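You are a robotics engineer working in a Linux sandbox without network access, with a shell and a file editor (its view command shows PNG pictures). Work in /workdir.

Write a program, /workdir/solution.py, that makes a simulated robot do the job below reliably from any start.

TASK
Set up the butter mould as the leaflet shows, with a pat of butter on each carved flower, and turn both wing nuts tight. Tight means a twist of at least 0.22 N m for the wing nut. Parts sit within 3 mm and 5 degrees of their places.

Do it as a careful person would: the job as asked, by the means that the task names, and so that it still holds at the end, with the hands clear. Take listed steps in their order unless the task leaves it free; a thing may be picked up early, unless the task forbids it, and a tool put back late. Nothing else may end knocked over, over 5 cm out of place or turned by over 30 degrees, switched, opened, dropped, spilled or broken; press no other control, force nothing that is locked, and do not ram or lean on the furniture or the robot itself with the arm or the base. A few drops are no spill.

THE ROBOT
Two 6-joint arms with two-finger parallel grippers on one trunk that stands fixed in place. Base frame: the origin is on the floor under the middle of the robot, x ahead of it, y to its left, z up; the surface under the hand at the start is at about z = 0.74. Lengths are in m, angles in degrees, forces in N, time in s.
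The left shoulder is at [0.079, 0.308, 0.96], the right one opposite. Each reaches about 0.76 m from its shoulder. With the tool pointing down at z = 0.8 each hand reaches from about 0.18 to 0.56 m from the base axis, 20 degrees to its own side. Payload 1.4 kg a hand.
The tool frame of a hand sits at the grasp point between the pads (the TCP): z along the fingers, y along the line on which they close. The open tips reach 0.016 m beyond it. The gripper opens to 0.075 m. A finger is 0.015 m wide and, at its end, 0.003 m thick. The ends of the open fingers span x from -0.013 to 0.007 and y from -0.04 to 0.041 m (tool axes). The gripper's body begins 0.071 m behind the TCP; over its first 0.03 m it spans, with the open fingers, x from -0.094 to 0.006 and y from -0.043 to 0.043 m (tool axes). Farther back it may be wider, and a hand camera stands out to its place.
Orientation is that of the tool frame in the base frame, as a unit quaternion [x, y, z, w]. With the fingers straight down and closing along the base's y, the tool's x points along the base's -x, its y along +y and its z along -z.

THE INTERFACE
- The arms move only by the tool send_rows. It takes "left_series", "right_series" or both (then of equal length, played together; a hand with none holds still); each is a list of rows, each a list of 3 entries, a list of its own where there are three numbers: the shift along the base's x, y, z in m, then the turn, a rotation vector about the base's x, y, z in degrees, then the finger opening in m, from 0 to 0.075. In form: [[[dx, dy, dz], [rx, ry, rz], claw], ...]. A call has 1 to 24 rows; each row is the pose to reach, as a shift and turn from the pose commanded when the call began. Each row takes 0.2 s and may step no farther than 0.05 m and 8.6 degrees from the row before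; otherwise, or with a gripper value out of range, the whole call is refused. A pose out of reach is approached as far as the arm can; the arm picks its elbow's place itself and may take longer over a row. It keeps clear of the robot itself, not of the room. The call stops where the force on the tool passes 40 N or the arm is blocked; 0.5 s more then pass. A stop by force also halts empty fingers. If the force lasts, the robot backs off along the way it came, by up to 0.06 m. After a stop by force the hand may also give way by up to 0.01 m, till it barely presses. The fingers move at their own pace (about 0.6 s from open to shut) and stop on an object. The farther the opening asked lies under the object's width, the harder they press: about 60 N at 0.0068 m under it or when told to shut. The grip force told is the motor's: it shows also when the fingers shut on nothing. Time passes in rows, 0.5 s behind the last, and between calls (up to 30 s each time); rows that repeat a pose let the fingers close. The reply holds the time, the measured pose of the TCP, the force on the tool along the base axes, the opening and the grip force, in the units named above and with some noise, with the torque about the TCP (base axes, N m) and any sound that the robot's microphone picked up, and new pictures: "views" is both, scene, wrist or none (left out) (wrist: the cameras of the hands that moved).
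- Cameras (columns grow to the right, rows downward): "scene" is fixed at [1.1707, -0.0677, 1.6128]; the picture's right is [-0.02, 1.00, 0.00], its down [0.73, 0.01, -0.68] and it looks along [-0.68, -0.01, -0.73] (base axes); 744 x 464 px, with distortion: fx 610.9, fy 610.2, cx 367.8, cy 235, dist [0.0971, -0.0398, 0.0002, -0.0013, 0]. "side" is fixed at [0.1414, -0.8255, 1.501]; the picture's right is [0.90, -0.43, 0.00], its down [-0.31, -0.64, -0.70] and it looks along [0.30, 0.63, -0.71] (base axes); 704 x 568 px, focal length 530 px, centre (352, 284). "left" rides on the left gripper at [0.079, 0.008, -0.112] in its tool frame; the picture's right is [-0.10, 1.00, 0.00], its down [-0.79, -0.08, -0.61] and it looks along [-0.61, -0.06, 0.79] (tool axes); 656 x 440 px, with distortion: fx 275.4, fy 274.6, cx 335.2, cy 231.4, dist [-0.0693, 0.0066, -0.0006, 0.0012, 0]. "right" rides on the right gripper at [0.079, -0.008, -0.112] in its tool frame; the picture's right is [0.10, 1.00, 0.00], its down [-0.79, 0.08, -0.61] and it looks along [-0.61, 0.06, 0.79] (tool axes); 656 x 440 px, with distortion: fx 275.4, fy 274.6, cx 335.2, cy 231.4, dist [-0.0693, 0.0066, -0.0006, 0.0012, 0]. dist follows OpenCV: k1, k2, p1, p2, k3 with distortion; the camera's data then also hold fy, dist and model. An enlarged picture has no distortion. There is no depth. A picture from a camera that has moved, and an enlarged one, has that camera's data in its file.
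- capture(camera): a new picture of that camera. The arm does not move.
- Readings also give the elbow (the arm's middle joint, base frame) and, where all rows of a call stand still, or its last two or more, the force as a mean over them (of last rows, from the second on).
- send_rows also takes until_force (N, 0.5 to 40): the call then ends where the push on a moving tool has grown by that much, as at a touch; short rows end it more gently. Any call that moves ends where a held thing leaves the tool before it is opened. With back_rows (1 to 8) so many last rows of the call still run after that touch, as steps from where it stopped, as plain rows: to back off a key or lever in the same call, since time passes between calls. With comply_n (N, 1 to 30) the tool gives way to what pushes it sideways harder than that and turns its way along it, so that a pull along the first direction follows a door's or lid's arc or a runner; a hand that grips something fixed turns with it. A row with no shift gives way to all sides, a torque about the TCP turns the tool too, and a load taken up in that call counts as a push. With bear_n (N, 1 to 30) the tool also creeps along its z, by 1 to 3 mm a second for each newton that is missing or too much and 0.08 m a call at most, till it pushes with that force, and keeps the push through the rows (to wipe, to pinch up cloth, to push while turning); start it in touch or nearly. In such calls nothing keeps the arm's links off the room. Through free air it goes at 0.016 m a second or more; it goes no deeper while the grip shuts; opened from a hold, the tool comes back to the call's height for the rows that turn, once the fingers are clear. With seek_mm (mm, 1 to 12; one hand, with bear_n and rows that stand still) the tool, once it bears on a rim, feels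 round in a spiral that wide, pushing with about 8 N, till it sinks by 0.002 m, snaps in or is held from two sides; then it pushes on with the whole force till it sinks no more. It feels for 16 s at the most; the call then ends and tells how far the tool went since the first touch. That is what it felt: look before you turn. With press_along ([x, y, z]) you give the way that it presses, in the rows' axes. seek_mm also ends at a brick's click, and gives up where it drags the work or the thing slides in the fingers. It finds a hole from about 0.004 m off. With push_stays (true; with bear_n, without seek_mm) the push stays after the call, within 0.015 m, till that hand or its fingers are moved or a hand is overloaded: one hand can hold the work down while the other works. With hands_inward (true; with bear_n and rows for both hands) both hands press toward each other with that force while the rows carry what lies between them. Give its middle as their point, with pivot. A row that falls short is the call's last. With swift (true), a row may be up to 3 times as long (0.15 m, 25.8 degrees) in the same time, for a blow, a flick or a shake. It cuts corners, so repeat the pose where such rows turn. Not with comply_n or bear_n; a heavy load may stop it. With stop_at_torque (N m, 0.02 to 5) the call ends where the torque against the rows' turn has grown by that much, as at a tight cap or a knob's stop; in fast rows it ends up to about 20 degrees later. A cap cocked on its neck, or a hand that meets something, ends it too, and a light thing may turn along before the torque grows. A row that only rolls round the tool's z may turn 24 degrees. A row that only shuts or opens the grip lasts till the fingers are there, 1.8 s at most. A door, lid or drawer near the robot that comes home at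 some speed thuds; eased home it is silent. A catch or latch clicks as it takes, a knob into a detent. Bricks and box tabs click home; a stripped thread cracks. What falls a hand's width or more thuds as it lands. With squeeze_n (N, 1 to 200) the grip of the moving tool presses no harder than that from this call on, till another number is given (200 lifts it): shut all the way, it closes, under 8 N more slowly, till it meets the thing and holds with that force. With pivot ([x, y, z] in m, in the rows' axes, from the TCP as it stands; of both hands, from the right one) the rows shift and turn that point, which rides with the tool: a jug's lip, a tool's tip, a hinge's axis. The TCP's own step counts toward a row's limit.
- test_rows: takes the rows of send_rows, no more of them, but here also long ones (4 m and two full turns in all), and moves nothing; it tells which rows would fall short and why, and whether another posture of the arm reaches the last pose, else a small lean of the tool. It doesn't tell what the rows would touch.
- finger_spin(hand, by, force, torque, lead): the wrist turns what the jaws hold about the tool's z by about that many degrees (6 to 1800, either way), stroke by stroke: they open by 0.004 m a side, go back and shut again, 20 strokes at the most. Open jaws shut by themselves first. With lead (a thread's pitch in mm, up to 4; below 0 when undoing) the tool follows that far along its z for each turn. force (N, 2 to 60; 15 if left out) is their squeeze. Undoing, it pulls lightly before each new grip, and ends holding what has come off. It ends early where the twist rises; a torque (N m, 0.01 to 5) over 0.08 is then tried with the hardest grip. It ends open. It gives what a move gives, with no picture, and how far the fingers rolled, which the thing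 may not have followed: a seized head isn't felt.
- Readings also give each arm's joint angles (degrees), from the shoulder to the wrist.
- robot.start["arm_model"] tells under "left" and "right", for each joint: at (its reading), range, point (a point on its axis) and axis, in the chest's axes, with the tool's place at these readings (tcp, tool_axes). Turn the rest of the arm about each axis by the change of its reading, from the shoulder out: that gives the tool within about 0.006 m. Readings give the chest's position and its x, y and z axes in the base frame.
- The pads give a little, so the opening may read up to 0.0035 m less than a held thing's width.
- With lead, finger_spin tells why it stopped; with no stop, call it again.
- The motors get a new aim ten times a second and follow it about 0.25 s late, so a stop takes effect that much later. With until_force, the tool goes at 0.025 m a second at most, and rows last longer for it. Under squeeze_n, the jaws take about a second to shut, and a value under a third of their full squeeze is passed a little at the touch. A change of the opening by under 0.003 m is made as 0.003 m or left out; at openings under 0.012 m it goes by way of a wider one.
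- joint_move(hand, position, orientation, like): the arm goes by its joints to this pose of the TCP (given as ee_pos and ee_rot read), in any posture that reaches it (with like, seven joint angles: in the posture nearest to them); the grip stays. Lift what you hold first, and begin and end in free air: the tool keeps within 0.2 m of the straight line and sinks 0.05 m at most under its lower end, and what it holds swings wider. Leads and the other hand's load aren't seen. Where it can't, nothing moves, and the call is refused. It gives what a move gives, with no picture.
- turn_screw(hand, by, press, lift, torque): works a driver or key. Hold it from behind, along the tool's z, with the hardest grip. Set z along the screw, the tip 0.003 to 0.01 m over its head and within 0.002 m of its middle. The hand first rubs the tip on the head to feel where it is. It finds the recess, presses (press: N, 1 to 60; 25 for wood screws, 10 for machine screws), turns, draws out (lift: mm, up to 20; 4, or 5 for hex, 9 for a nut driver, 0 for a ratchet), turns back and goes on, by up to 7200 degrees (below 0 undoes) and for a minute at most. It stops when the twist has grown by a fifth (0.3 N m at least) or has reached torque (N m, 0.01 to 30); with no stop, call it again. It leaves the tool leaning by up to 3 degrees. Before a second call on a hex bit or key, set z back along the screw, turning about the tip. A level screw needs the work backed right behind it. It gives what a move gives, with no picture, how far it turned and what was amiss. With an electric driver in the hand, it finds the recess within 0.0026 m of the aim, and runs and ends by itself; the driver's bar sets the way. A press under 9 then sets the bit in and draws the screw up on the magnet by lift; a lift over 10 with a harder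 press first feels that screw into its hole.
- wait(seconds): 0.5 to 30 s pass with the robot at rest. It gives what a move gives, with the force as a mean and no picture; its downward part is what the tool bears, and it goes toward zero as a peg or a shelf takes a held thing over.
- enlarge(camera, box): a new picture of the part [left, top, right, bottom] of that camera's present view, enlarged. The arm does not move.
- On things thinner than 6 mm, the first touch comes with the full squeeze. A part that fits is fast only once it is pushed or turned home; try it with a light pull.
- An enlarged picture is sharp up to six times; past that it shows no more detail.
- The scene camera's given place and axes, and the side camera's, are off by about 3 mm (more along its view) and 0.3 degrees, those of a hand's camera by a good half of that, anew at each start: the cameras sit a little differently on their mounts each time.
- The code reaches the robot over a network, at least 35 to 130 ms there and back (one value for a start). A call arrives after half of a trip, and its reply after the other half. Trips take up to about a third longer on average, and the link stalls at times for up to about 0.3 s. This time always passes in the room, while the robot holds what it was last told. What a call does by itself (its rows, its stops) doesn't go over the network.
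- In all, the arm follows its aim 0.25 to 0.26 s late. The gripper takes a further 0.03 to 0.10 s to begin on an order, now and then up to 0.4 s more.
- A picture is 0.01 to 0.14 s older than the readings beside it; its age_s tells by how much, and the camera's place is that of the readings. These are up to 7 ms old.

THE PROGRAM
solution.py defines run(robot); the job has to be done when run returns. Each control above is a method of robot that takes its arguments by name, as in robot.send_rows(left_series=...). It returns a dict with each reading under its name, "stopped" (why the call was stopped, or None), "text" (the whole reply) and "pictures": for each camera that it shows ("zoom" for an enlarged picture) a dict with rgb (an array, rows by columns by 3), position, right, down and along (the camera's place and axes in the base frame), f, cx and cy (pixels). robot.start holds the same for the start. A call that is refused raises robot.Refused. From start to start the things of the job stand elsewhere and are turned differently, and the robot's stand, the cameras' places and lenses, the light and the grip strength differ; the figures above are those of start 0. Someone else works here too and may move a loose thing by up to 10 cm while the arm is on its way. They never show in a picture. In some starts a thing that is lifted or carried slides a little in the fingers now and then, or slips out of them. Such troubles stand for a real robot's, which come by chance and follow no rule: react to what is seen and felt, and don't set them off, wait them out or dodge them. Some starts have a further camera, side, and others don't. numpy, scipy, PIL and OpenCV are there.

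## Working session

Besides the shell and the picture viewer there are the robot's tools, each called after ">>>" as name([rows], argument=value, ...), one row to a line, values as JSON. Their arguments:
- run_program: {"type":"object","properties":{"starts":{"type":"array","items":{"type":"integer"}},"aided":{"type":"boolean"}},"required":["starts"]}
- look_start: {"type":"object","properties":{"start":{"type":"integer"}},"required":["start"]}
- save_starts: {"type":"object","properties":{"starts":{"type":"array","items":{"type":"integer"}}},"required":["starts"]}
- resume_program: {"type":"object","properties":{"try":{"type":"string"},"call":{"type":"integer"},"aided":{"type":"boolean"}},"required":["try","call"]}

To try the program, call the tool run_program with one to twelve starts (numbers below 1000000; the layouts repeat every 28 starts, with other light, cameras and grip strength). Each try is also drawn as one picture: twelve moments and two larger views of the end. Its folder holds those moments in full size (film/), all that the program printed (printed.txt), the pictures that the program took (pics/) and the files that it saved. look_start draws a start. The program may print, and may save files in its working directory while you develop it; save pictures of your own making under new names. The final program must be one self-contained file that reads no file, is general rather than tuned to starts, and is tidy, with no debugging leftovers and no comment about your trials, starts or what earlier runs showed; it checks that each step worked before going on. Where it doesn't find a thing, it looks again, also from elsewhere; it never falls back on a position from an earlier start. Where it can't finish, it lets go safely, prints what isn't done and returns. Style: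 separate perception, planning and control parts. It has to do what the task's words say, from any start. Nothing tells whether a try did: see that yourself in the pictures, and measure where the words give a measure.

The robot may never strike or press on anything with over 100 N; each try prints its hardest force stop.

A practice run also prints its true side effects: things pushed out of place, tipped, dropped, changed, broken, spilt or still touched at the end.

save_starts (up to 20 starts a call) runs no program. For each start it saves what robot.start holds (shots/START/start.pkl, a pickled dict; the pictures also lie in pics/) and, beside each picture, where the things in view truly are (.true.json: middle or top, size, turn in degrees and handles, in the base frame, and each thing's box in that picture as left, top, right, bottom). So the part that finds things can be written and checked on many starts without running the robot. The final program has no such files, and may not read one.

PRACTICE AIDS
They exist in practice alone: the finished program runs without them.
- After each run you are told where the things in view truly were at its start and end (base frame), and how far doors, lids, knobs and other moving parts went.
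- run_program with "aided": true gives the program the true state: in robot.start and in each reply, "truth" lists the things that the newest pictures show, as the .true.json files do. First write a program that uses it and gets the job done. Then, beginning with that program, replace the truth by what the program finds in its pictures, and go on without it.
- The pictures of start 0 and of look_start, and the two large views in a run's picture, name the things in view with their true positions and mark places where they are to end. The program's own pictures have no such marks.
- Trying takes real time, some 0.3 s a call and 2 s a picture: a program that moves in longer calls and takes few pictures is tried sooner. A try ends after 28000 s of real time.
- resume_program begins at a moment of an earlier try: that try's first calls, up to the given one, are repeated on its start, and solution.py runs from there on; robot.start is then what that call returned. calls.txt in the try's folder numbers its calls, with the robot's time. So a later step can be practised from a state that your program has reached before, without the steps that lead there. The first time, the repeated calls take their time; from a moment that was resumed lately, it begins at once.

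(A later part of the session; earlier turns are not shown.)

```bash
cd /workdir; cat src/planning.py
```

```text
from finding import *

# ---------------------------------------------------------------- planning

OPEN, STUD = 0.075, 0.118
SMALL_PARTS = ("carved plate", "pressing block", "press bar", "wing nut")
WING_TIP = 16.4 * MM
STRAIN = 42 * MM  # Nearer than this to full stretch, the hand is far from where it is read.
NUT_RESTS = [(LYING, 1.0)] + [(pose(rot_x(a * DEG), UP * 9 * MM * math.sin(a * DEG)), a / 40) for a in (0, 12, 26)]
HOME = (0.25, 0.46, 0.98, 29, 0)
HIGH_LOOKOUTS = [(0.25, 0.21, 0.98, -18, 0), (0.42, 0.14, 1.03, -15, 18), (0.42, 0.44, 1.03, 10, 18), HOME]
LOW_LOOKOUTS = [(0.22, 0.3, 0.93, 0, -12), (0.27, 0.05, 0.93, -45, -8), (0.48, 0.02, 0.95, -30, 22), (0.52, 0.28, 0.95, 0, 22),
                (0.42, 0.52, 0.95, 35, 15)]
PAD = np.array([-1, 0, 9]) * MM
TIP = np.array([(6.5, 16.4), (-7.5, 16.4), (-13, 8), (-17, 3)]) * MM


def raised(m, height):
    return moved(m, UP * height)


def between(a, b, part):
    d, turn = pose_gap(a, b)
    return moved(a, d * part, turn * part)


def box_dots(xs, ys, zs, spacing):
    grid = np.stack(np.meshgrid(*(np.linspace(a, b, int((b - a) / spacing) + 2) for a, b in (xs, ys, zs))), -1).reshape(-1, 3)
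    return grid[((grid == grid.min(0)) | (grid == grid.max(0))).any(1)]


class HandCloud:
    """Points on the gripper and its camera, in the tool frame."""

    def __init__(self):
        back = np.insert(np.vstack([TIP / MM, FINGER_BACK[5:]]), 1, 0, axis=1)
        thick = np.interp(-back[:, 2], -FINGER_FRONT[:, 2], FINGER_FRONT[:, 1])
        lines = (back, back + np.outer(thick, [0, 1, 0]), FINGER_FRONT, FINGER_FRONT * [1, 0, 1])
        finger = np.vstack([dots(line, 4)[dots(line, 4)[:, 2] > -4] for line in lines] + [dots(line, 10) for line in lines])
        camera = apply(pose(rot_y(-37.6 * DEG), (79, 0, -112)), box_dots((-11, 11), (-20, 20), (-22, 0), 12))
        body = np.vstack([box_dots((-94, 7), (-50, 50), (-105, -58), 15), box_dots((-74, -14), (-30, 30), (-190, -105), 22),
                          camera, dots([(-14, 0, -120), (74, 0, -120)], 12)])
        self.points = np.vstack([finger * [1, -1, 1], finger, body]) * MM
        self.side = np.outer(np.repeat([-0.5, 0.5, 0], [len(finger), len(finger), len(body)]), [0, 1, 0])
        self.tip = self.points[:, 2] > -5 * MM
        self.body = body * MM
        self.hull = self.at(OPEN)[ConvexHull(self.at(OPEN)).vertices]

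    def at(self, opening):
        return self.points + self.side * np.asarray(opening)[..., None, None]


CLOUD = HandCloud()


def pinch(x, y, low, heading, lean):
    """The tool pose with the pads over (x, y) and the lowest point of the fingers at the height `low`."""
    rot = tool_rot(heading, lean)
    pad = rot @ PAD
    return pose(rot, (x - pad[0], y - pad[1], low + (TIP @ [math.sin(lean), math.cos(lean)]).max()))


class Grasps:
    """The ways to hold a kind of part: tool poses in its frame, widths, costs, and how the part must rest for them.
    Rough ones only serve to fetch it."""

    def __init__(self, shape, exact, rough=()):
        def spares_part(tool):
            body = apply(tool, CLOUD.body) - UP * shape.size[2] / 2
            return (np.abs(body) - shape.size / 2).max(1).min() > 6 * MM

        rows = [(*row, group is rough) for group in (exact, rough) for row in group if spares_part(row[0])]
        self.tools, self.widths, self.costs, self.rests, self.rough = (np.array(column) for column in zip(*rows))
        self.openings = np.minimum(self.widths + np.where(self.rough, 30, 17) * MM, OPEN)
        nut = shape.name == "wing nut"
        self.seating = np.where(self.rough | nut & (self.tools[:, 2, 2] > -0.999), np.inf, 0)
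        self.need_level = (self.rests == 1) & ~self.rough & ((LYING @ self.tools)[:, 2, 0] < -0.4)

    def costs_at(self, places, handled=True):
        """A lying nut that has been handled rolls onto a wing, whose tip a leaning hand would miss."""
        return np.where(self.rests == rest_of(places)[:, None], self.costs + 6 * handled * self.need_level, np.inf)


def flat_grasps(low, sides, leans=range(-30, 51, 10), askew=(0,)):
    """Grasps on a pair of faces. Each side is a heading (degrees), a width and places along the faces (mm), with costs."""
    return [(pinch(*rot_z(heading * DEG)[:2, 0] * along * MM, low * MM, (heading + off) * DEG, lean * DEG), width * MM,
             cost + ((lean - 8) / 38) ** 2, 0)
            for first, width, places in sides for heading in (first, first + 180)
            for along, cost in places for lean in leans for off in askew]


def knob_grasps(low, leans):
    return flat_grasps(low, [(heading, 20.4, [(0, 0.2 * (heading % 90 > 0))]) for heading in range(0, 180, 15)], leans)


def nut_grasps():
    """By the boss when it stands, else by the tips of the wings, or roughly along its axis when it lies."""
    by_tips = [(inv(rest) @ pinch(*apply(rest, UP * WING_TIP)[:2], 0, heading * DEG, lean * DEG), 46 * MM, 0.4 * (lean == -30),
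                rest_of(rest))
               for rest in (LYING, NODDING) for heading in (-90, 90) for lean in (-30, -20, -10, 0, 15, 30, 40, 48)]
    by_boss = [(pinch(0, 0, 2.5 * MM, heading * DEG, lean * DEG), 18 * MM, abs(lean) / 60, 0)
               for heading in (0, 180) for lean in (-20, 0, 20, 40)]
    by_ends = [(inv(LYING) @ pinch(0, -11 * MM, 0, heading * DEG, lean * DEG), 20 * MM, 1.5, 1)
               for heading in (0, 180) for lean in (0, 20, 35, 47)]
    return by_tips + by_boss, by_ends


def rest_of(place):
    """0 for a part that stands, 1 for one that lies, 2 for one that nods."""
    return np.digitize(place[..., 2, 2], (0.7, -0.33))


def at_rest(place):
    """The pose in which a part that is let go about there rests on the table; a lying nut is taken as level."""
    if not rest_of(place):
        return pose(rot_z(yaw_of(place)), (*place[:2, 3], TABLE))
    return pose(rot_z(math.atan2(place[0, 2], -place[1, 2])), (*place[:2, 3], TABLE)) @ (LYING, NODDING)[rest_of(place) - 1]


def stance(thing):
    """The pose of a part that its grasps refer to."""
    if thing.kind != "wing nut":
        return thing.pose
    return pose(between(at_rest(thing.pose), thing.pose, 0.15)[:3, :3], thing.pose[:3, 3])


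GRASPS = {kind: Grasps(SHAPES[kind], *groups) for kind, groups in {
    "carved plate": [flat_grasps(1.5, [(0, 46, [(0, 0), (-12, 0.3), (-20, 1.2)]), (90, 66, [(0, 0.8), (-11, 1.4)])],
                                 (*range(-30, 41, 10), 47)),
                     flat_grasps(2, [(0, 46, [(-24, 1.2)]), (90, 66, [(-15, 1.6)])], (15, 22, 28, 34, 41, 48, 54))
                     + flat_grasps(2, [(0, 46, [(-19, 1.6)])], (15, 25, 33, 41, 48, 54), (-20, 20))],
    "butter pat": [flat_grasps(17, [(0, 44, [(0, 0)]), (90, 64, [(0, 1.2)])])],
    "pressing block": [knob_grasps(13, range(-30, 51, 10)) + knob_grasps(16, [58])],
    "long side": [flat_grasps(35, [(0, 10, [(-19, 0.1), (21, 0), (-36, 0.6), (38, 0.4)])])],
    "cross board": [flat_grasps(33, [(0, 10, [(-2, 0), (-7, 0.3)])])],
    "press bar": [flat_grasps(2, [(0, 28, [(0, 0), (25, 0.3), (-25, 0.5)])])],
    "wing nut": nut_grasps()}.items()}

# Where a fingertip may press on a part to drag it.
TOPS = {"carved plate": box_dots((-26, 26), (-16, 16), (12, 12), 14) * MM,
        "pressing block": box_dots((-26, 26), (-17, 17), (10, 10), 14) * MM,
        "press bar": box_dots((-90, 90), (-6, 6), (14, 14), 45) * MM,
        "wing nut": np.array([(0, 8, 6), (0, -8, 6)]) * MM}


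class Relief:
    """How high everything stands on each cell, grown sideways by 2, 6 and 16 mm."""

    def __init__(self, floor, bodies):
        layer = np.zeros(Floor.SIZE, np.float32)
        for pts in sorted((apply(b.pose, c) for b in bodies for _, c in b.shape.solids), key=lambda c: c[:, 2].max()):
            Floor.paint(layer, pts, pts[:, 2].max())
        self.floor, self.heights = floor, np.maximum(layer, floor.heights)
        self.grown = np.stack([cv2.dilate(self.heights, cv2.getStructuringElement(cv2.MORPH_ELLIPSE, (k, k)))
                               for k in (3, 7, 17)])

    def above(self, pts, level):
        return pts[..., 2] - self.grown[(level, *Floor.cells(pts))]

    def crowding(self, tools, openings):
        """Cost of having the hand at these poses: infinite where it would touch, raised where it comes close."""
        pts = CLOUD.at(openings) @ tools[:, :3, :3].transpose(0, 2, 1) + tools[:, None, :3, 3]
        level, margin = np.where(CLOUD.tip, 0, 1), np.where(CLOUD.tip, -0.5 * MM, 3 * MM)
        touches = (self.above(pts, level) < margin).any(1)
        return np.where(touches, np.inf, 0.6 * (self.above(pts, level + 1) < margin).any(1))

    def room(self, reserved=()):
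        """Each cell's distance from the nearest one on which nothing may be put."""
        free = (self.floor.usable & (self.heights < TABLE + 3 * MM)).astype(np.uint8)
        for pts in reserved:
            Floor.paint(free, pts, 0)
        return cv2.distanceTransform(free, cv2.DIST_L2, 5) * Floor.CELL


def squeeze_cost(value, least, easy):
    return np.where(value < least, np.inf, 2 * np.clip((easy - value) / (easy - least), 0, None) ** 2)


def reach_cost(hand, tools):
    """How hard these tool poses are for the arm: infinite out of reach or with the hand in the table."""
    q, spare = hand.kin.solve(tools)
    q = q - hand.error[Hand.OFFSET]
    room = np.minimum(q - hand.kin.low, hand.kin.high - q)[..., [0, 1, 3, 4, 5]].min(-1)
    room = np.minimum(room, hand.kin.high[2] - q[..., 2] - 15 * DEG)
    lowest = (tools[..., 2, :3] @ CLOUD.hull.T).min(-1) + tools[..., 2, 3]
    cost = squeeze_cost(spare, 2 * MM, 70 * MM) + 4 * (spare < STRAIN) + squeeze_cost(room, 4 * DEG, 22 * DEG)
    return np.where(lowest > TABLE - 1 * MM, cost, np.inf)


def footprint(shape, where, margin=0.0):
    half = shape.size[:2] / 2 + margin
    return apply(where, box_dots((-half[0], half[0]), (-half[1], half[1]), (0, 0), 0.012))


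def mirrored(hand, x, y, z, heading, lean):
    """A tool pose that is given for the left hand, on this hand's side."""
    side = np.sign(hand.kin.foot[1])
    return pose(tool_rot(side * heading * DEG, lean * DEG), (x, side * y, z))


class Move:
    """One pick and place. `tool` is the grasp in the part's frame; `goal` is None for a place on the table."""

    def __init__(self, cost, thing, hand, grasp, place, goal):
        self.cost, self.thing, self.hand, self.place, self.goal, self.tries = cost, thing, hand, place, goal, 0
        self.tool, self.width, self.opening, self.rough = grasp

    def strains(self):
        return self.hand.kin.solve(self.thing.pose @ self.tool)[1] < STRAIN


class Planner:
    REGRASP = 2.5

    def __init__(self, world):
        self.world, self.floor = world, Floor()
        self.hands = list(world.hands.values())
        self.reserved = []

    def relief(self, *without):
        return Relief(self.floor, [t for t in self.world.things if t not in without and not t.holder])

    def spots(self, thing, relief):
        """Resting poses on free table, and their costs."""
        room = relief.room(self.reserved)
        grid = np.mgrid[0.2:0.6:0.02, -0.6:0.6:0.02].reshape(2, -1).T
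        space = room[Floor.cells(grid)] - min(norm(thing.shape.size[:2]) / 2, 0.045)
        chosen = []
        for hand in self.hands:
            cost = squeeze_cost(space, 0.012, 0.06) + ((np.linalg.norm(grid - hand.kin.foot[:2], axis=1) - 0.33) / 0.2) ** 2
            for _ in range(14):
                best = np.argmin(cost)
                if cost[best] < np.inf:
                    chosen.append((grid[best], squeeze_cost(space[best], 0.012, 0.06)))
                    cost[np.linalg.norm(grid - grid[best], axis=1) < 0.045] = np.inf
        nut = thing.kind == "wing nut"
        found = [(pose(rot_z(yaw * DEG), (*at, TABLE)) @ rest, cost + extra + norm(at - thing.pose[:2, 3]))
                 for at, cost in chosen for yaw in range(0, 360, 20)
                 for rest, extra in (NUT_RESTS if nut else [(np.eye(4), 0)])]
        found = [row for row in found if nut or room[Floor.cells(footprint(thing.shape, row[0]))].min() > 0.015]
        return np.array([p for p, _ in found]).reshape(-1, 4, 4), np.array([c for _, c in found])

    def route(self, thing, goals, hands, aside=False, later=None, without=None):
        """The first move of the cheapest way to a goal in one of these hands, by way of the table if need be or if
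        `aside`. `later` is the relief from which the part would be fetched if it is not to be built in yet."""
        grasps, relief = GRASPS[thing.kind], self.relief(thing, without)
        stopover = self.REGRASP * (3 if thing.kind in ("long side", "cross board", "butter pat") else 1)

        def reach(places, lift):
            tools = places[:, None] @ grasps.tools
            return np.array([np.maximum(reach_cost(hand, tools), reach_cost(hand, tools + shift(0, 0, lift) - np.eye(4)))
                             for hand in self.hands])

        def crowding(among, place, openings=grasps.openings):
            return among.crowding(place @ grasps.tools, openings)

        start = at_rest(thing.pose) if thing.kind == "wing nut" else thing.pose
        places, count = np.array(goals), len(goals)
        here = reach(start[None], 0.03) + grasps.costs_at(start[None], thing.handled)
        for hand, tool in thing.tried_grasps:
            here[self.hands.index(hand), 0] += 1.5 * np.exp(-np.abs(grasps.tools - tool)[:, :3, :3].max((1, 2)) / 0.2)
        now, then = (here + crowding(among, start) for among in (relief, later or relief))
        putting = reach(places, 0.04) + grasps.seating
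        putting += 0 if later else [crowding(relief, p, grasps.widths + 6 * MM) for p in places]
        putting[[hand not in hands for hand in self.hands]] = np.inf
        picking, rests = np.full_like(putting, np.inf), places
        if aside or (then + putting).min() > stopover:
            spots, spot_costs = self.spots(thing, relief)
            places, rests = np.vstack([places, spots]), np.array([*places, *map(at_rest, spots)])
            putting = np.hstack([putting, reach(spots, 0.03)])
            picking = np.hstack([picking, reach(rests[count:], 0.03) + grasps.costs_at(rests[count:])
                                 + spot_costs[:, None] + stopover])
        checked, final = set(range(count)), np.arange(len(places)) < count
        here = np.where(final[:, None], np.inf if aside else then, now)
        while True:
            onward = [np.where(final, 0.0, np.inf)]
            for _ in range(2):
                held = (putting + onward[-1][:, None]).min(1, keepdims=True)
                onward.append(np.where(final, 0.0, (picking + held).min((0, 2))))
            total = here + putting + onward[2][:, None]
            if total.min() == np.inf:
                return None
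            h, p, g = np.unravel_index(np.argmin(total), total.shape)
            second = np.argmin((picking[:, p:p + 1] + putting).min((0, 2)) + onward[1])
            if p < count or {p, second} <= checked:
                grasp = grasps.tools[g], grasps.widths[g], grasps.openings[g], grasps.rough[g]
                return Move(total.min(), thing, self.hands[h], grasp, places[p], p if p < count else None)
            for spot in {p, second} - checked:
                putting[:, spot] += crowding(relief, places[spot])
                picking[:, spot] += np.maximum(*(crowding(among, rests[spot]) for among in (relief, later or relief)))
                checked.add(spot)

    def aside(self, hand):
        """The move that puts what the hand holds on the table, as it is held."""
        thing, relief = hand.load, self.relief()
        spots, costs = self.spots(thing, relief)
        tools = spots @ inv(thing.grip)
        costs = costs + np.minimum(reach_cost(hand, tools), 50)
        few = np.argsort(costs)[:60]
        best = few[np.argmin(costs[few] + np.minimum(relief.crowding(tools[few], np.full(len(few), OPEN)), 20))]
        grasp = inv(thing.grip), hand.width + 2 * MM, min(hand.width + 19 * MM, OPEN), False
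        return Move(costs[best], thing, hand, grasp, spots[best], None)

    def drag(self, thing):
        """A hand, its pose and opening with one fingertip on the part, and a shift over free table to a better place."""
        def badness(xy):
            return np.min([((np.linalg.norm(xy - hand.kin.foot[:2], axis=-1) - 0.36) / 0.15) ** 2 for hand in self.hands], axis=0)

        among, relief = self.relief(), self.relief(thing)
        room, lasting, outline = relief.room(), relief.room(self.reserved), apply(thing.pose, thing.shape.rim)
        tops = apply(thing.pose, TOPS[thing.kind])
        tops = tops[tops[:, 2] > tops[:, 2].max() - 2 * MM]
        shifts = []
        for heading in np.arange(0, 360, 15) * DEG:
            for length in (0.04, 0.06, 0.09, 0.12):
                by = rot_z(heading)[:, 0] * length
                gaps = [room[Floor.cells(outline + by * part)].min() for part in np.linspace(0, 1, 9)]
                if min(gaps) >= min(gaps[0], 6 * MM):
                    left = lasting[Floor.cells(outline + by)].min()
                    shifts.append((badness((thing.centre + by)[:2]) + squeeze_cost(left, 0.004, 0.05), by))
        options = []
        for hand, lean, roll, swerve in itertools.product(self.hands, (0, 25, 50, 60, 65, 70), (-80, 0, 80), (-25, 0, 25)):
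            rot = tool_rot(math.atan2(*(thing.centre - hand.kin.foot)[1::-1]) + swerve * DEG, lean * DEG) @ rot_z(roll * DEG)
            opening = OPEN if roll else 0.0
            ends = CLOUD.at(opening)[CLOUD.points[:, 2] > 15 * MM] @ rot.T
            tip = ends[ends[:, 2] < ends[:, 2].min() + 0.5 * MM].mean(0)
            tools = np.array([pose(rot, top - tip) for top in tops])
            costs = 3 * reach_cost(hand, tools) + lean / 70 + abs(swerve) / 100
            costs += among.crowding(tools + shift(0, 0, 3 * MM) - np.eye(4), np.full(len(tools), opening))
            options += [(cost + extra + norm(unit((top - thing.centre)[:2]) - unit(by[:2])), hand, tool, opening, by)
                        for cost, tool, top in zip(costs, tools, tops) for extra, by in shifts if cost + extra < np.inf]
        for _, hand, tool, opening, by in sorted(options, key=lambda row: row[0])[:400]:
            way = np.array([moved(tool, by * part) for part in np.linspace(0, 1, 6)])
            if (reach_cost(hand, way) + relief.crowding(way, np.full(len(way), opening))).max() < np.inf:
                return hand, tool, opening, by
        return None

    def vantages(self, point):
        """Hands and tool poses that look down on the point, from a few sides."""
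        relief = self.relief()
        for distance, swerve in ((0.17, 0), (0.22, 35), (0.22, -35), (0.13, 0)):
            options = []
            for hand in self.hands:
                heading = math.atan2(*(point - hand.kin.foot)[1::-1]) + swerve * DEG
                for lean in np.array([-10, 0, 15, 30, 45]) * DEG:
                    rot = tool_rot(heading, lean)
                    tool = pose(rot, [*point[:2], TABLE] - rot[:, 2] * distance + rot[:, 0] * 0.025)
                    cost = reach_cost(hand, tool) + relief.crowding(raised(tool, -0.03)[None], np.array([OPEN]))[0]
                    options.append((cost + abs(lean) + norm((point - hand.kin.foot)[:2]), hand, tool))
            cost, hand, tool = min(options, key=lambda row: row[0])
            if cost < np.inf:
                yield hand, tool

    def lookouts(self, rows):
        """Hands and tool poses for these views of the table, as far as there is room for them."""
        relief = self.relief()
        for hand in self.hands:
            for tool in (mirrored(hand, *row) for row in rows):
                if relief.crowding(raised(tool, -0.03)[None], np.array([OPEN]))[0] < np.inf:
                    yield hand, tool

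    def path(self, hand, goal, opening):
        """Tool poses that lead to the goal: up, over what is in the way, and down."""
        relief, start = self.relief(), hand.tool
        cloud = np.vstack([CLOUD.at(max(opening, hand.width))[::2]]
                          + [apply(t.grip, t.shape.rim) for t in self.world.things if t.holder is hand])
        best = (-np.inf, None)
        for tuck in (0.0, 0.12):
            for level in TABLE + np.array([0.025, 0.05, 0.08, 0.11, 0.14, 0.18]):
                ends = [raised(m, max(0.0, level - apply(m, cloud)[:, 2].min())) for m in (start, goal)]
                a, b = (hand.joints_for(m) for m in ends)
                middle = hand.true_tool((a + b) / 2)
                inward = unit((hand.kin.foot - middle[:3, 3]) * [1, 1, 0]) * tuck
                middle = moved(middle, inward + UP * max(0.0, level - apply(middle, cloud)[:, 2].min()))
                c = hand.joints_for(middle)
                steps = [np.linspace(p, q, int(np.abs(q - p).max() / (3 * DEG)) + 2) for p, q in ((a, c), (c, b))]
                gap = min(relief.above(apply(hand.true_tool(q), cloud), 2).min() for q in np.vstack(steps))
                if gap > best[0] + 2 * MM:
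                    best = (gap, [ends[0], middle, ends[1]])
                if gap > 0.018:
                    return best[1]
        return best[1]

    def loose(self):
        return [t for t in self.world.things if t.kind in SMALL_PARTS and not t.base]

    def lying_on(self, base, where):
        """The loose parts that would be in the way of the base at this pose."""
        def gap(thing):
            pts = apply(inv(where) @ thing.pose, thing.shape.rim)
            return (np.abs(pts[:, :2]) - base.shape.size[:2] / 2).max(1).min()

        return [t for t in self.loose() if gap(t) < 0.025]

    def site(self, base):
        """Where the base is best worked on."""
        room = self.relief(base, *self.loose()).room()
        outline = footprint(base.shape, np.eye(4))
        best = (np.inf, base.pose)
        for yaw in np.arange(30, 151, 10) * DEG:
            for x, y in np.mgrid[0.29:0.5:0.015, -0.18:0.21:0.015].reshape(2, -1).T:
                cost = ((x - 0.35) / 0.055) ** 2 + ((y - 0.01) / 0.07) ** 2 + ((yaw - math.pi / 2) / 0.4) ** 2
                if cost < best[0]:
                    where = pose(rot_z(yaw_of(base.pose) + wrap(yaw - yaw_of(base.pose), math.pi)), (x, y, TABLE))
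                    cost += squeeze_cost(room[Floor.cells(apply(where, outline))].min(), 0.012, 0.05)
                    cost += sum({"wing nut": 0.1, "press bar": 1.5}.get(t.kind, 0.7) for t in self.lying_on(base, where))
                    best = min(best, (cost, where), key=lambda row: row[0])
        return best[1]

    def carry_base(self, base, site):
        """For each hand its tool poses on a stud at both ends of the base's way, and how high the base must be lifted."""
        relief = self.relief(base)
        turns = [(heading * DEG, lean * DEG) for lean in range(0, 51, 16) for heading in range(-180, 180, 15)]
        upright = np.array([pinch(0, 0, 0.062, *turn) for turn in turns])
        headings, leans = np.array(turns).T
        options = []
        for where in (site, site @ pose(rot_z(math.pi))):
            turn = wrap(yaw_of(where) - yaw_of(base.pose))
            twist = wrap(headings - headings[:, None] - turn) ** 2 + np.where(leans == leans[:, None], 0, np.inf)
            for ways in ((-1, 1), (1, -1)):
                holds = []
                for hand, way in zip(self.hands, ways):
                    ends = [upright + shift(*apply(m, [way * STUD, 0, 0])) - np.eye(4) for m in (base.pose, where)]
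                    costs = [reach_cost(hand, e) + relief.crowding(e, np.full(len(e), 0.045))
                             + wrap(headings - math.atan2(*(e[0, :3, 3] - hand.kin.foot)[1::-1])) ** 2 for e in ends]
                    both = costs[0][:, None] + costs[1] + twist + (leans - 0.4) ** 2
                    holds.append([(both[i].min(), (ends[0][i], ends[1][both[i].argmin()])) for i in both.min(1).argsort()[:16]])
                options += [(turn ** 2 + a + b, dict(zip(self.hands, tools)), where)
                            for (a, b), tools in (zip(*pair) for pair in itertools.product(*holds))]
        best = (np.inf, None)
        for cost, tools, where in sorted(options, key=lambda row: row[0]):
            if cost < best[0]:
                gap = min(self.apart({hand: between(*ends, part) for hand, ends in tools.items()}) for part in (0, 0.5, 1))
                best = min(best, (cost + squeeze_cost(gap, 0.05, 0.1), tools, where), key=lambda row: row[0])
        if best[1] is None:
            return None
        swept = np.vstack([footprint(base.shape, between(base.pose, best[2], part)) for part in np.linspace(0, 1, 20)])
        highest = relief.grown[(1, *Floor.cells(swept))].max() - TABLE
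        return best[1], best[2], highest + 0.015 if highest > 2 * MM else 0.0

    def apart(self, tools):
        """The gap between the two arms with their tools at these poses."""
        clouds = []
        for hand, tool in tools.items():
            joints = hand.kin.frames(hand.joints_for(tool))[0]
            links = dots(joints[2:5], 0.03)
            clouds.append((np.vstack([apply(tool, CLOUD.at(OPEN)[::4]), links]), len(links)))
        (a, a_links), (b, b_links) = clouds
        gaps = np.linalg.norm(a[:, None] - b, axis=2)
        gaps[-a_links:] -= 0.04
        gaps[:, -b_links:] -= 0.04
        return gaps.min()
```

```bash
cd /workdir; cat src/control.py; sed -n 1,290p src/skills.py
```

```text
from planning import *

# ---------------------------------------------------------------- control

ROW_SHIFT, ROW_TURN, MAX_ROWS = 0.045, 8.4 * DEG, 24
CREEPS_BELOW = 36 * DEG  # With a straighter elbow the hand takes seconds to get to where it is read.


class Trouble(Exception):
    """A step did not go as planned; the job makes things safe, looks again and plans anew."""


class FellShort(Trouble):
    """The arm could not take a pose, and its call ended there."""


class Lag:
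    """How far each joint comes to rest from its aim: friction against the last motion, and sag. Learnt on the way."""

    def __init__(self):
        self.state = np.column_stack([np.array([0.13, 0.3, 0.25, 0.12, 0.2, 0.15]), np.zeros(6)]) * DEG
        self.cov = np.tile(np.diag([0.12 * DEG, 0.2 * DEG]) ** 2, (6, 1, 1))

    def lead(self, motion):
        return self.state[:, 0] * np.tanh(motion / (0.04 * DEG)) + self.state[:, 1]

    def learn(self, motion, travel, lag):
        self.cov[:, 0, 0] += (0.01 * DEG) ** 2
        self.cov[:, 1, 1] += (0.02 * DEG) ** 2 + (0.004 * travel) ** 2
        for j in np.flatnonzero(np.abs(motion) > 0.08 * DEG):
            row = np.array([np.sign(motion[j]), 1])
            gain = self.cov[j] @ row / (row @ self.cov[j] @ row + (0.06 * DEG) ** 2)
            self.state[j] += gain * np.clip(lag[j] - row @ self.state[j], -0.4 * DEG, 0.4 * DEG)
            self.cov[j] -= np.outer(gain, row @ self.cov[j])


def falls_short(reply):
    return "out of reach" in reply["text"]


def check(reply):
    if reply["stopped"]:
        raise Trouble(reply["stopped"])
    if falls_short(reply):
        raise FellShort("a pose is out of reach")


class Arm:
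    """Moves one hand by true poses and looks through its camera."""

    def __init__(self, link, world, name):
        self.link, self.world, self.name = link, world, name
        self.hand = world.hands[name]
        self.kin, self.lag = self.hand.kin, Lag()
        self.aim = self.hand.reading.copy()
        self.opening = min(self.hand.width, OPEN)
        self.picture = self.view = None
        self.adrift = False

    def rows(self, aims):
        return [[d.tolist(), (a / DEG).tolist(), self.opening] for d, a in (pose_gap(self.aim, p) for p in aims)]

    def update(self, reply, aim):
        ended = bool(reply["stopped"]) or falls_short(reply)
        self.aim = self.hand.reading.copy() if ended else aim
        self.adrift |= ended
        self.picture = reply["pictures"].get(self.name)

    def send(self, aims, opening=None, look=False, **options):
        """Plays these commanded poses. Returns whether the torque that was asked for stopped it."""
        self.opening = self.opening if opening is None else float(np.clip(opening, 0, OPEN))
        for first in range(0, len(aims), MAX_ROWS):
            part = aims[first:first + MAX_ROWS]
            if look and first + MAX_ROWS >= len(aims):
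                options["views"] = "wrist"
            reply = self.link.send_rows(**{self.name + "_series": self.rows(part)}, **options)
            self.world.take_reading(reply)
            self.update(reply, part[-1])
            if "torque grew" in (reply["stopped"] or ""):
                return True
            if self.hand.has_lost_load():
                raise Trouble("the part has left the fingers")
            check(reply)
        return False

    def aims(self, tools, pace=1.0):
        """Commanded poses that take the tool through these true poses, straight in joint space, ahead by the lag."""
        aims, aimed, was = [self.aim], self.kin.solve(self.aim)[0], self.hand.joints_for(self.hand.tool)
        for tool, before in zip(tools, [None, *tools]):
            if tool is before:
                aims.append(aims[-1])
                continue
            q = self.hand.joints_for(tool)
            goal, count = q + self.lag.lead(q - was), 1
            while True:
                leg = [aims[-1]] + [self.kin.frames(aimed + (goal - aimed) * i / count)[2] for i in range(1, count + 1)]
                gaps = [pose_gap(a, b) for a, b in zip(leg, leg[1:])]
                over = max(max(norm(d) / ROW_SHIFT, norm(a) / ROW_TURN) for d, a in gaps) / pace
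                if over <= 1 or count > 200:
                    break
                count = max(count + 1, int(count * over))
            aims, aimed, was = aims + leg[1:], goal, q
        return aims[1:]

    def go(self, tools, opening=None, pace=1.0, free=True, **options):
        """Moves through these true poses; `free` says that nothing is touched on the way."""
        before = self.hand.joints_for(self.hand.tool)
        last = self.hand.joints_for(tools[-2]) if len(tools) > 1 else before
        aims = self.aims(tools, pace)
        settling = 14 if self.kin.solve(aims[-1])[0][2] < CREEPS_BELOW else 1
        stopped = self.send(aims + aims[-1:] * settling, opening, **options)
        if free and not stopped:
            now = self.hand.joints_for(self.hand.tool)
            motion = self.hand.joints_for(tools[-1]) - last if len(tools) > 1 else now - before
            likely = self.kin.frames(now + self.lag.lead(motion))[2]
            if self.adrift or norm(pose_gap(likely, self.aim)[0]) > 0.012:
                self.aim, self.adrift = likely, False
            else:
                self.lag.learn(motion, np.abs(now - before).max(), self.kin.solve(self.aim)[0] - now)
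        return stopped

    def straight(self, tool, step=0.015, start=None):
        """True poses on the straight way to this one, from where the tool is or from `start`."""
        start = self.hand.tool if start is None else start
        d, a = pose_gap(start, tool)
        count = max(1, math.ceil(max(norm(d) / step, norm(a) / (ROW_TURN * 0.9))))
        return [between(start, tool, i / count) for i in range(1, count + 1)]

    def grip(self, opening, rows=1, **options):
        return self.send([self.aim] * rows, opening, **options)

    def rest(self):
        self.send([self.aim] * 2, look=True)

    def look(self):
        """Fits the model to the picture from where the hand now is."""
        self.view = View(self.picture or self.link.capture(camera=self.name)["pictures"][self.name])
        self.picture = None
        self.world.observe(self.view, self.hand)


def go_together(paths, opening=None, **options):
    """Takes the arms through their true poses, row by row."""
    for arm in paths:
        arm.opening = arm.opening if opening is None else opening
    aims = {arm: arm.aims(tools) for arm, tools in paths.items()}
    count = max(map(len, aims.values()))
    aims = {arm: [rows[len(rows) * i // count] for i in range(count)] + rows[-1:] for arm, rows in aims.items()}
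    for first in range(0, count + 1, MAX_ROWS):
        parts = {arm: rows[first:first + MAX_ROWS] for arm, rows in aims.items()}
        reply = next(iter(aims)).link.send_rows(**{arm.name + "_series": arm.rows(p) for arm, p in parts.items()}, **options)
        next(iter(aims)).world.take_reading(reply)
        for arm, part in parts.items():
            arm.update(reply, part[-1])
        check(reply)
from control import *


class Stuck(Exception):
    """The job cannot be finished."""


class Seat:
    """A part's place in the base's frame. It is let go `drop` above it and may first touch at the `entries` above it."""

    def __init__(self, kind, x, y, z, turn=0, entries=(), drop=0):
        self.kind, self.pose = kind, pose(rot_z(turn * DEG), np.array([x, y, z]) * MM)
        self.entries, self.drop = np.array(entries) * MM, drop * MM
        self.thing, self.hand, self.done = None, None, False

    def poses(self):
        return [self.pose @ pose(rot_z(a * DEG)) for a in range(0, 360, 30 if self.kind == "wing nut" else 180)]


def leaflet_steps():
    return [[Seat("carved plate", x, 0, 24, entries=[5]) for x in (-39, 39)],
            [Seat("long side", 0, y, 18, entries=[18, 6]) for y in (-29, 29)],
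            [Seat("cross board", x, 0, 24, 90, entries=[50, 22]) for x in (0, -78, 78)],
            [Seat("butter pat", x, 0, 36, entries=[38], drop=23) for x in (-39, 39)],
            [Seat("pressing block", x, 0, 64, entries=[10]) for x in (-39, 39)],
            [Seat("press bar", 0, 0, 97, entries=[23])],
            [Seat("wing nut", x, 0, 118, entries=[2]) for x in (-118, 118)]]


NUT_DOWN, PITCH, TIGHT = 0.111, 1.25 * MM, 0.48
BOSS_GRASP = pinch(0, 0, 3.5 * MM, 0, 0)


def squeeze_for(move):
    if move.thing.kind == "wing nut":
        return 10 if rest_of(move.thing.pose) else 25
    return 4 if move.thing.kind == "butter pat" else 200


def resting_doubt(thing, place, shift_mm, turn_deg):
    """The covariance of a thing that rests on the table; a lying nut may also roll onto a wing."""
    cov = spread((shift_mm, shift_mm, 0.2), (0.2, 0.2, turn_deg))
    return cov + spread(0, (0, 0, 12), place[:3, :3]) if thing.kind == "wing nut" and rest_of(place) == 1 else cov


class Worker:
    """The handling skills."""

    def __init__(self, link, world, planner):
        self.link, self.world, self.planner = link, world, planner
        self.arms = {hand: Arm(link, world, name) for name, hand in world.hands.items()}
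        self.finder, self.base = Finder(world), None

    def note(self, *words):
        pass

    def way(self, arm, goal, opening):
        up, middle, over = self.planner.path(arm.hand, goal, arm.opening if opening is None else opening)
        rise = arm.straight(up, 0.025) if norm(pose_gap(arm.hand.tool, up)[0]) > 2 * MM else []
        return rise + [middle, over] + arm.straight(goal, 0.02, over)

    def travel(self, arm, goal, opening=None, look=True):
        arm.go(self.way(arm, goal, opening), opening, look=look)

    def park(self, needed=None):
        """Takes the arms home, both at once if both are out, unless only the needed one is."""
        homes = {arm: mirrored(hand, *HOME) for hand, arm in self.arms.items()}
        out = [arm for arm, home in homes.items() if norm(pose_gap(arm.hand.tool, home)[0]) > 0.05]
        if len(out) == 2:
            go_together({arm: self.way(arm, homes[arm], None) for arm in out})
        elif out and out[0] is not needed:
            self.travel(out[0], homes[out[0]], look=False)

    def call_on(self, hand):
        """The arm of this hand, with the other one out of its way."""
        self.park(self.arms[hand])
        return self.arms[hand]

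    def look_from(self, hand, tool):
        """The arm of this hand, with a picture from this pose or as near to it as it gets."""
        arm = self.call_on(hand)
        try:
            self.travel(arm, tool, None if hand.load else OPEN)
        except FellShort:
            arm.rest()
        return arm

    def survey(self):
        """Finds the parts and maps the table: from across it, from high above, and if need be from nearer by."""
        for hand, arm in self.arms.items():
            arm.go([mirrored(hand, *HOME)], OPEN)
        self.finder.take_in(View(self.link.capture(camera="scene")["pictures"]["scene"]), self.world.cameras["scene"])
        for rows in (HIGH_LOOKOUTS, LOW_LOOKOUTS):
            for hand, tool in self.planner.lookouts(rows):
                self.finder.take_in(View(self.look_from(hand, tool).picture), hand)
            self.finder.settle()
            missing = [looks.shape.name for looks in self.finder.missing() if looks.shape.name != "leaflet"]
            if not missing:
                self.finder.add_holders()
            self.planner.floor = self.finder.floor()
            if not missing:
                self.base = self.world.of_kind("base")[0]
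                return
        raise Stuck("not found: " + ", ".join(missing))

    def find_again(self, thing):
        """Looks for a lost thing round where it was, and then all over the table."""
        searches = [(self.planner.vantages(thing.centre), 0.15), (self.planner.lookouts(LOW_LOOKOUTS + HIGH_LOOKOUTS), 1.5)]
        earlier = []
        for hand, tool, reach in ((*view, reach) for views, reach in searches for view in views):
            arm = self.look_from(hand, tool)
            arm.look()
            sighting = self.finder.spot(arm.view, thing, reach)
            self.note("spot", arm, thing, sighting)
            if sighting and sighting.quality > 0.5:
                if sighting.quality > 0.72 or any(norm(s.centre - sighting.centre) < 8 * MM for s in earlier):
                    self.world.relocate(thing, sighting.pose, resting_doubt(thing, sighting.pose, 3, 4), hand)
                    return
                earlier.append(sighting)
        raise Stuck("a %s cannot be found" % thing.kind)

    def watch(self, arm, *things):
        """Looks from the hand, and once more with less trust in the model if one of these things does not fit."""
        state = self.world.state()
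        arm.look()
        self.note("look", arm, things)
        doubtful = [t for t in things if not t.fits()]
        if doubtful:
            self.world.restore(state)
            arm.rest()
            self.world.slacken(arm.hand, 9)
            for t in doubtful:
                if t.holder:
                    self.world.loosen(t, spread((5, 0.5, 5), (2, 12, 2)))
                else:
                    self.world.loosen(t, spread(3, 4) if t.base else resting_doubt(t, t.pose, 8, 8))
            state = self.world.state()
            arm.look()
            self.note("look", arm, things)
            for t in things:
                if not t.fits(0.4 if t.holder or t.base or t is self.base else 0.62):
                    self.world.restore(state)
                    t.lost = not t.holder and not t.base
                    raise Trouble("the %s is not where it should be" % t.kind)
        for t in self.planner.loose():
            if t.seen[1] > 40 and not t.holder:
                t.strikes = (t.strikes + 1) * (t.seen[0] < 0.4)

    def glance(self, points, *things):
        """Fits the model to an enlarged picture of these points from the scene camera."""
        camera = self.world.cameras["scene"]
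        box = camera.box_round(points)
        if box:
            view = View(self.link.enlarge(camera="scene", box=box)["pictures"]["zoom"])
            self.world.observe(view, camera)
            self.note("glance", view, things)

    def steer(self, arm, target, tolerance, tries=3):
        """Corrects by the readings till the tool is at the pose."""
        for _ in range(tries):
            if norm(pose_gap(arm.hand.tool, target)[0]) < tolerance:
                break
            arm.go([target], pace=0.3)

    def pick(self, arm, move):
        thing, hand = move.thing, arm.hand

        def tool(height):
            return raised(stance(thing) @ move.tool, height)

        thing.tried_grasps.append((hand, move.tool))
        over = apply(thing.pose, thing.shape.corners)[:, 2].max() - apply(tool(0), CLOUD.hull)[:, 2].min()
        self.travel(arm, tool(over + 0.04), move.opening)
        self.watch(arm, thing)
        arm.go(arm.straight(tool(over + 0.005)), look=True)
        self.watch(arm, thing)
        touching = bool(rest_of(thing.pose))
        arm.go(arm.straight(tool(-1.5 * MM * touching), 0.006), free=not touching, look=True)
        self.watch(arm, thing)
        self.steer(arm, tool(0), (4 if touching else 1.5) * MM)
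        self.note("grasp", arm, tool(0))
        if norm(pose_gap(hand.tool, tool(0))[0]) > 8 * MM:
            raise Trouble("the hand does not get to the " + thing.kind)
        thing.lost, thing.guesses = True, [thing.pose]
        arm.grip(0, squeeze_n=squeeze_for(move))
        self.note("width", hand.width / MM, move.width / MM)
        if abs(hand.width - move.width + 1 * MM) > (12 if move.rough else 3.5) * MM:
            raise Trouble("the grip on the %s failed" % thing.kind)
        planned, grip = inv(move.tool), inv(hand.tool) @ thing.pose
        d, turn = pose_gap(planned, grip)
        grip, cov = moved(planned, d * [1, 0, 1], turn * [0, 1, 0]), spread((0.8, 0.2, 0.8), (0.4, 1.5, 0.25))
        if move.rough:
            grip, cov = between(planned, inv(hand.tool) @ thing.pose, 0.5), spread(3, (3, 3, 12), planned[:3, :3] @ thing.pose[:3, :3].T)
        elif thing.kind == "butter pat":
            across = np.abs(move.tool[:2, 1])
            thing.shape = make_butter(squeezed=1 - across * (1 - (hand.width + 0.2 * MM) / move.width))
        elif thing.kind == "pressing block" or (thing.kind == "wing nut" and not touching):
            grip = moved(grip, turn=planned[:3, 2] * (turn @ planned[:3, 2]))
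            cov = cov + spread(0, (0, 0, 3), planned[:3, :3])
        elif thing.kind == "wing nut":
            grip = inv(hand.tool) @ thing.pose
            grip = moved(grip, -apply(grip, UP * WING_TIP) * [0, 1, 0])
            about_tips = carried(np.eye(3), -grip[:3, 2] * WING_TIP)
            cov = about_tips @ spread((1, 0.3, 1), (4, 7, 4)) @ about_tips.T
        self.world.take(thing, hand, grip, cov)
        arm.go(arm.straight(raised(hand.tool, 0.03), 0.01), look=True)
        self.watch(arm, thing)

    def drag(self, thing, hand, tool, opening, by):
        """Slides a part over the table under a fingertip; it is looked for afterwards."""
        arm, planned = self.call_on(hand), thing.pose

        def at(height, part=0.0):
            return moved(tool, thing.pose[:3, 3] - planned[:3, 3] + UP * height + by * part)

        self.travel(arm, at(0.05), opening)
        self.watch(arm, thing)
        for height in (0.022, 0.008):
            arm.go(arm.straight(at(height), 0.008), look=True)
            self.watch(arm, thing)
        self.steer(arm, at(0.008), 2 * MM)
        self.note("grasp", arm, at(0.008))
        thing.lost, thing.guesses = True, [thing.pose, moved(thing.pose, by)]
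        arm.go(arm.straight(at(-6 * MM), 0.004), free=False)
        self.note("press", hand.force, pose_gap(at(0), hand.tool)[0] / MM)
        arm.go(arm.straight(at(-6 * MM, 1), 0.006, at(-6 * MM)), free=False)
        self.note("press", hand.force, pose_gap(at(0, 1), hand.tool)[0] / MM)
        arm.go(arm.straight(at(0.04, 1), 0.01))
        thing.pose = moved(thing.pose, by)

    def let_go(self, arm, move, opening):
        self.world.put(move.thing, move.thing.pose, spread(1.5, 2), arm.hand)
        arm.grip(opening, 2)

    def put_down(self, arm, move):
        thing = move.thing

        def tool(height):
            planned = move.place @ (move.tool if move.rough or thing.kind == "wing nut" else inv(thing.grip))
            lowest = apply(planned @ thing.grip, thing.shape.corners)[:, 2].min()
            return raised(planned, TABLE + height - lowest)

        self.travel(arm, tool(0.02))
        arm.look()
        arm.go(arm.straight(tool(-1.5 * MM), 0.005), free=False)
        self.note("tilt", math.degrees(math.acos(thing.pose[2, 2])))
        if apply(thing.pose, thing.shape.corners)[:, 2].min() > TABLE + 5 * MM:
            self.planner.floor.shun(move.place[:3, 3])
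            move.tries += 1
            raise Trouble("the %s does not get down to the table" % thing.kind)
        self.let_go(arm, move, move.opening)
        rest = at_rest(thing.pose)
        self.world.put(thing, rest, resting_doubt(thing, rest, 2.5, 5), arm.hand)
        thing.guesses = []
        arm.go(arm.straight(raised(arm.hand.tool, 0.05)), look=True)
        self.watch(arm, thing)

    def deliver(self, move):
        """Takes the part in the hand to its seat or to its place on the table."""
        arm = self.call_on(move.hand)
        move.tries += 1
        if not move.goal:
            self.put_down(arm, move)
        elif move.thing.kind == "wing nut":
            self.start_nut(arm, move)
        else:
            self.insert(arm, move)

    def withdraw(self, arm):
        """Lifts a hand that is down among the things; an empty one opens a little first."""
        if arm.hand.tool[2, 3] < TABLE + 0.17:
            if not arm.hand.load:
                arm.go([arm.hand.tool], min(arm.hand.width + 0.012, OPEN), free=False)
            with contextlib.suppress(FellShort):
                arm.go(arm.straight(raised(arm.hand.tool, 0.04), 0.008))

    def misfit(self, thing, place):
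        """How far the part's lower corners are from over their places, and how high the highest is above its place."""
        corners = np.array([(x, y, 0) for x in (-0.5, 0.5) for y in (-0.5, 0.5)]) * thing.shape.size
        gaps = apply(inv(place) @ thing.pose, corners) - corners
        return np.abs(gaps[:, :2]).max(), gaps[:, 2].max()

    def hover(self, arm, thing, local, height, tolerance):
        """Brings the held part over its seat, and corrects it by eye."""
        for _ in range(3):
            arm.go(arm.straight(self.base.pose @ raised(local, height) @ inv(thing.grip), 0.008), look=True)
            self.watch(arm, thing, self.base)
            if self.misfit(thing, self.base.pose @ local)[0] < tolerance:
                break
        self.note("align", thing, self.base.pose @ local)
```

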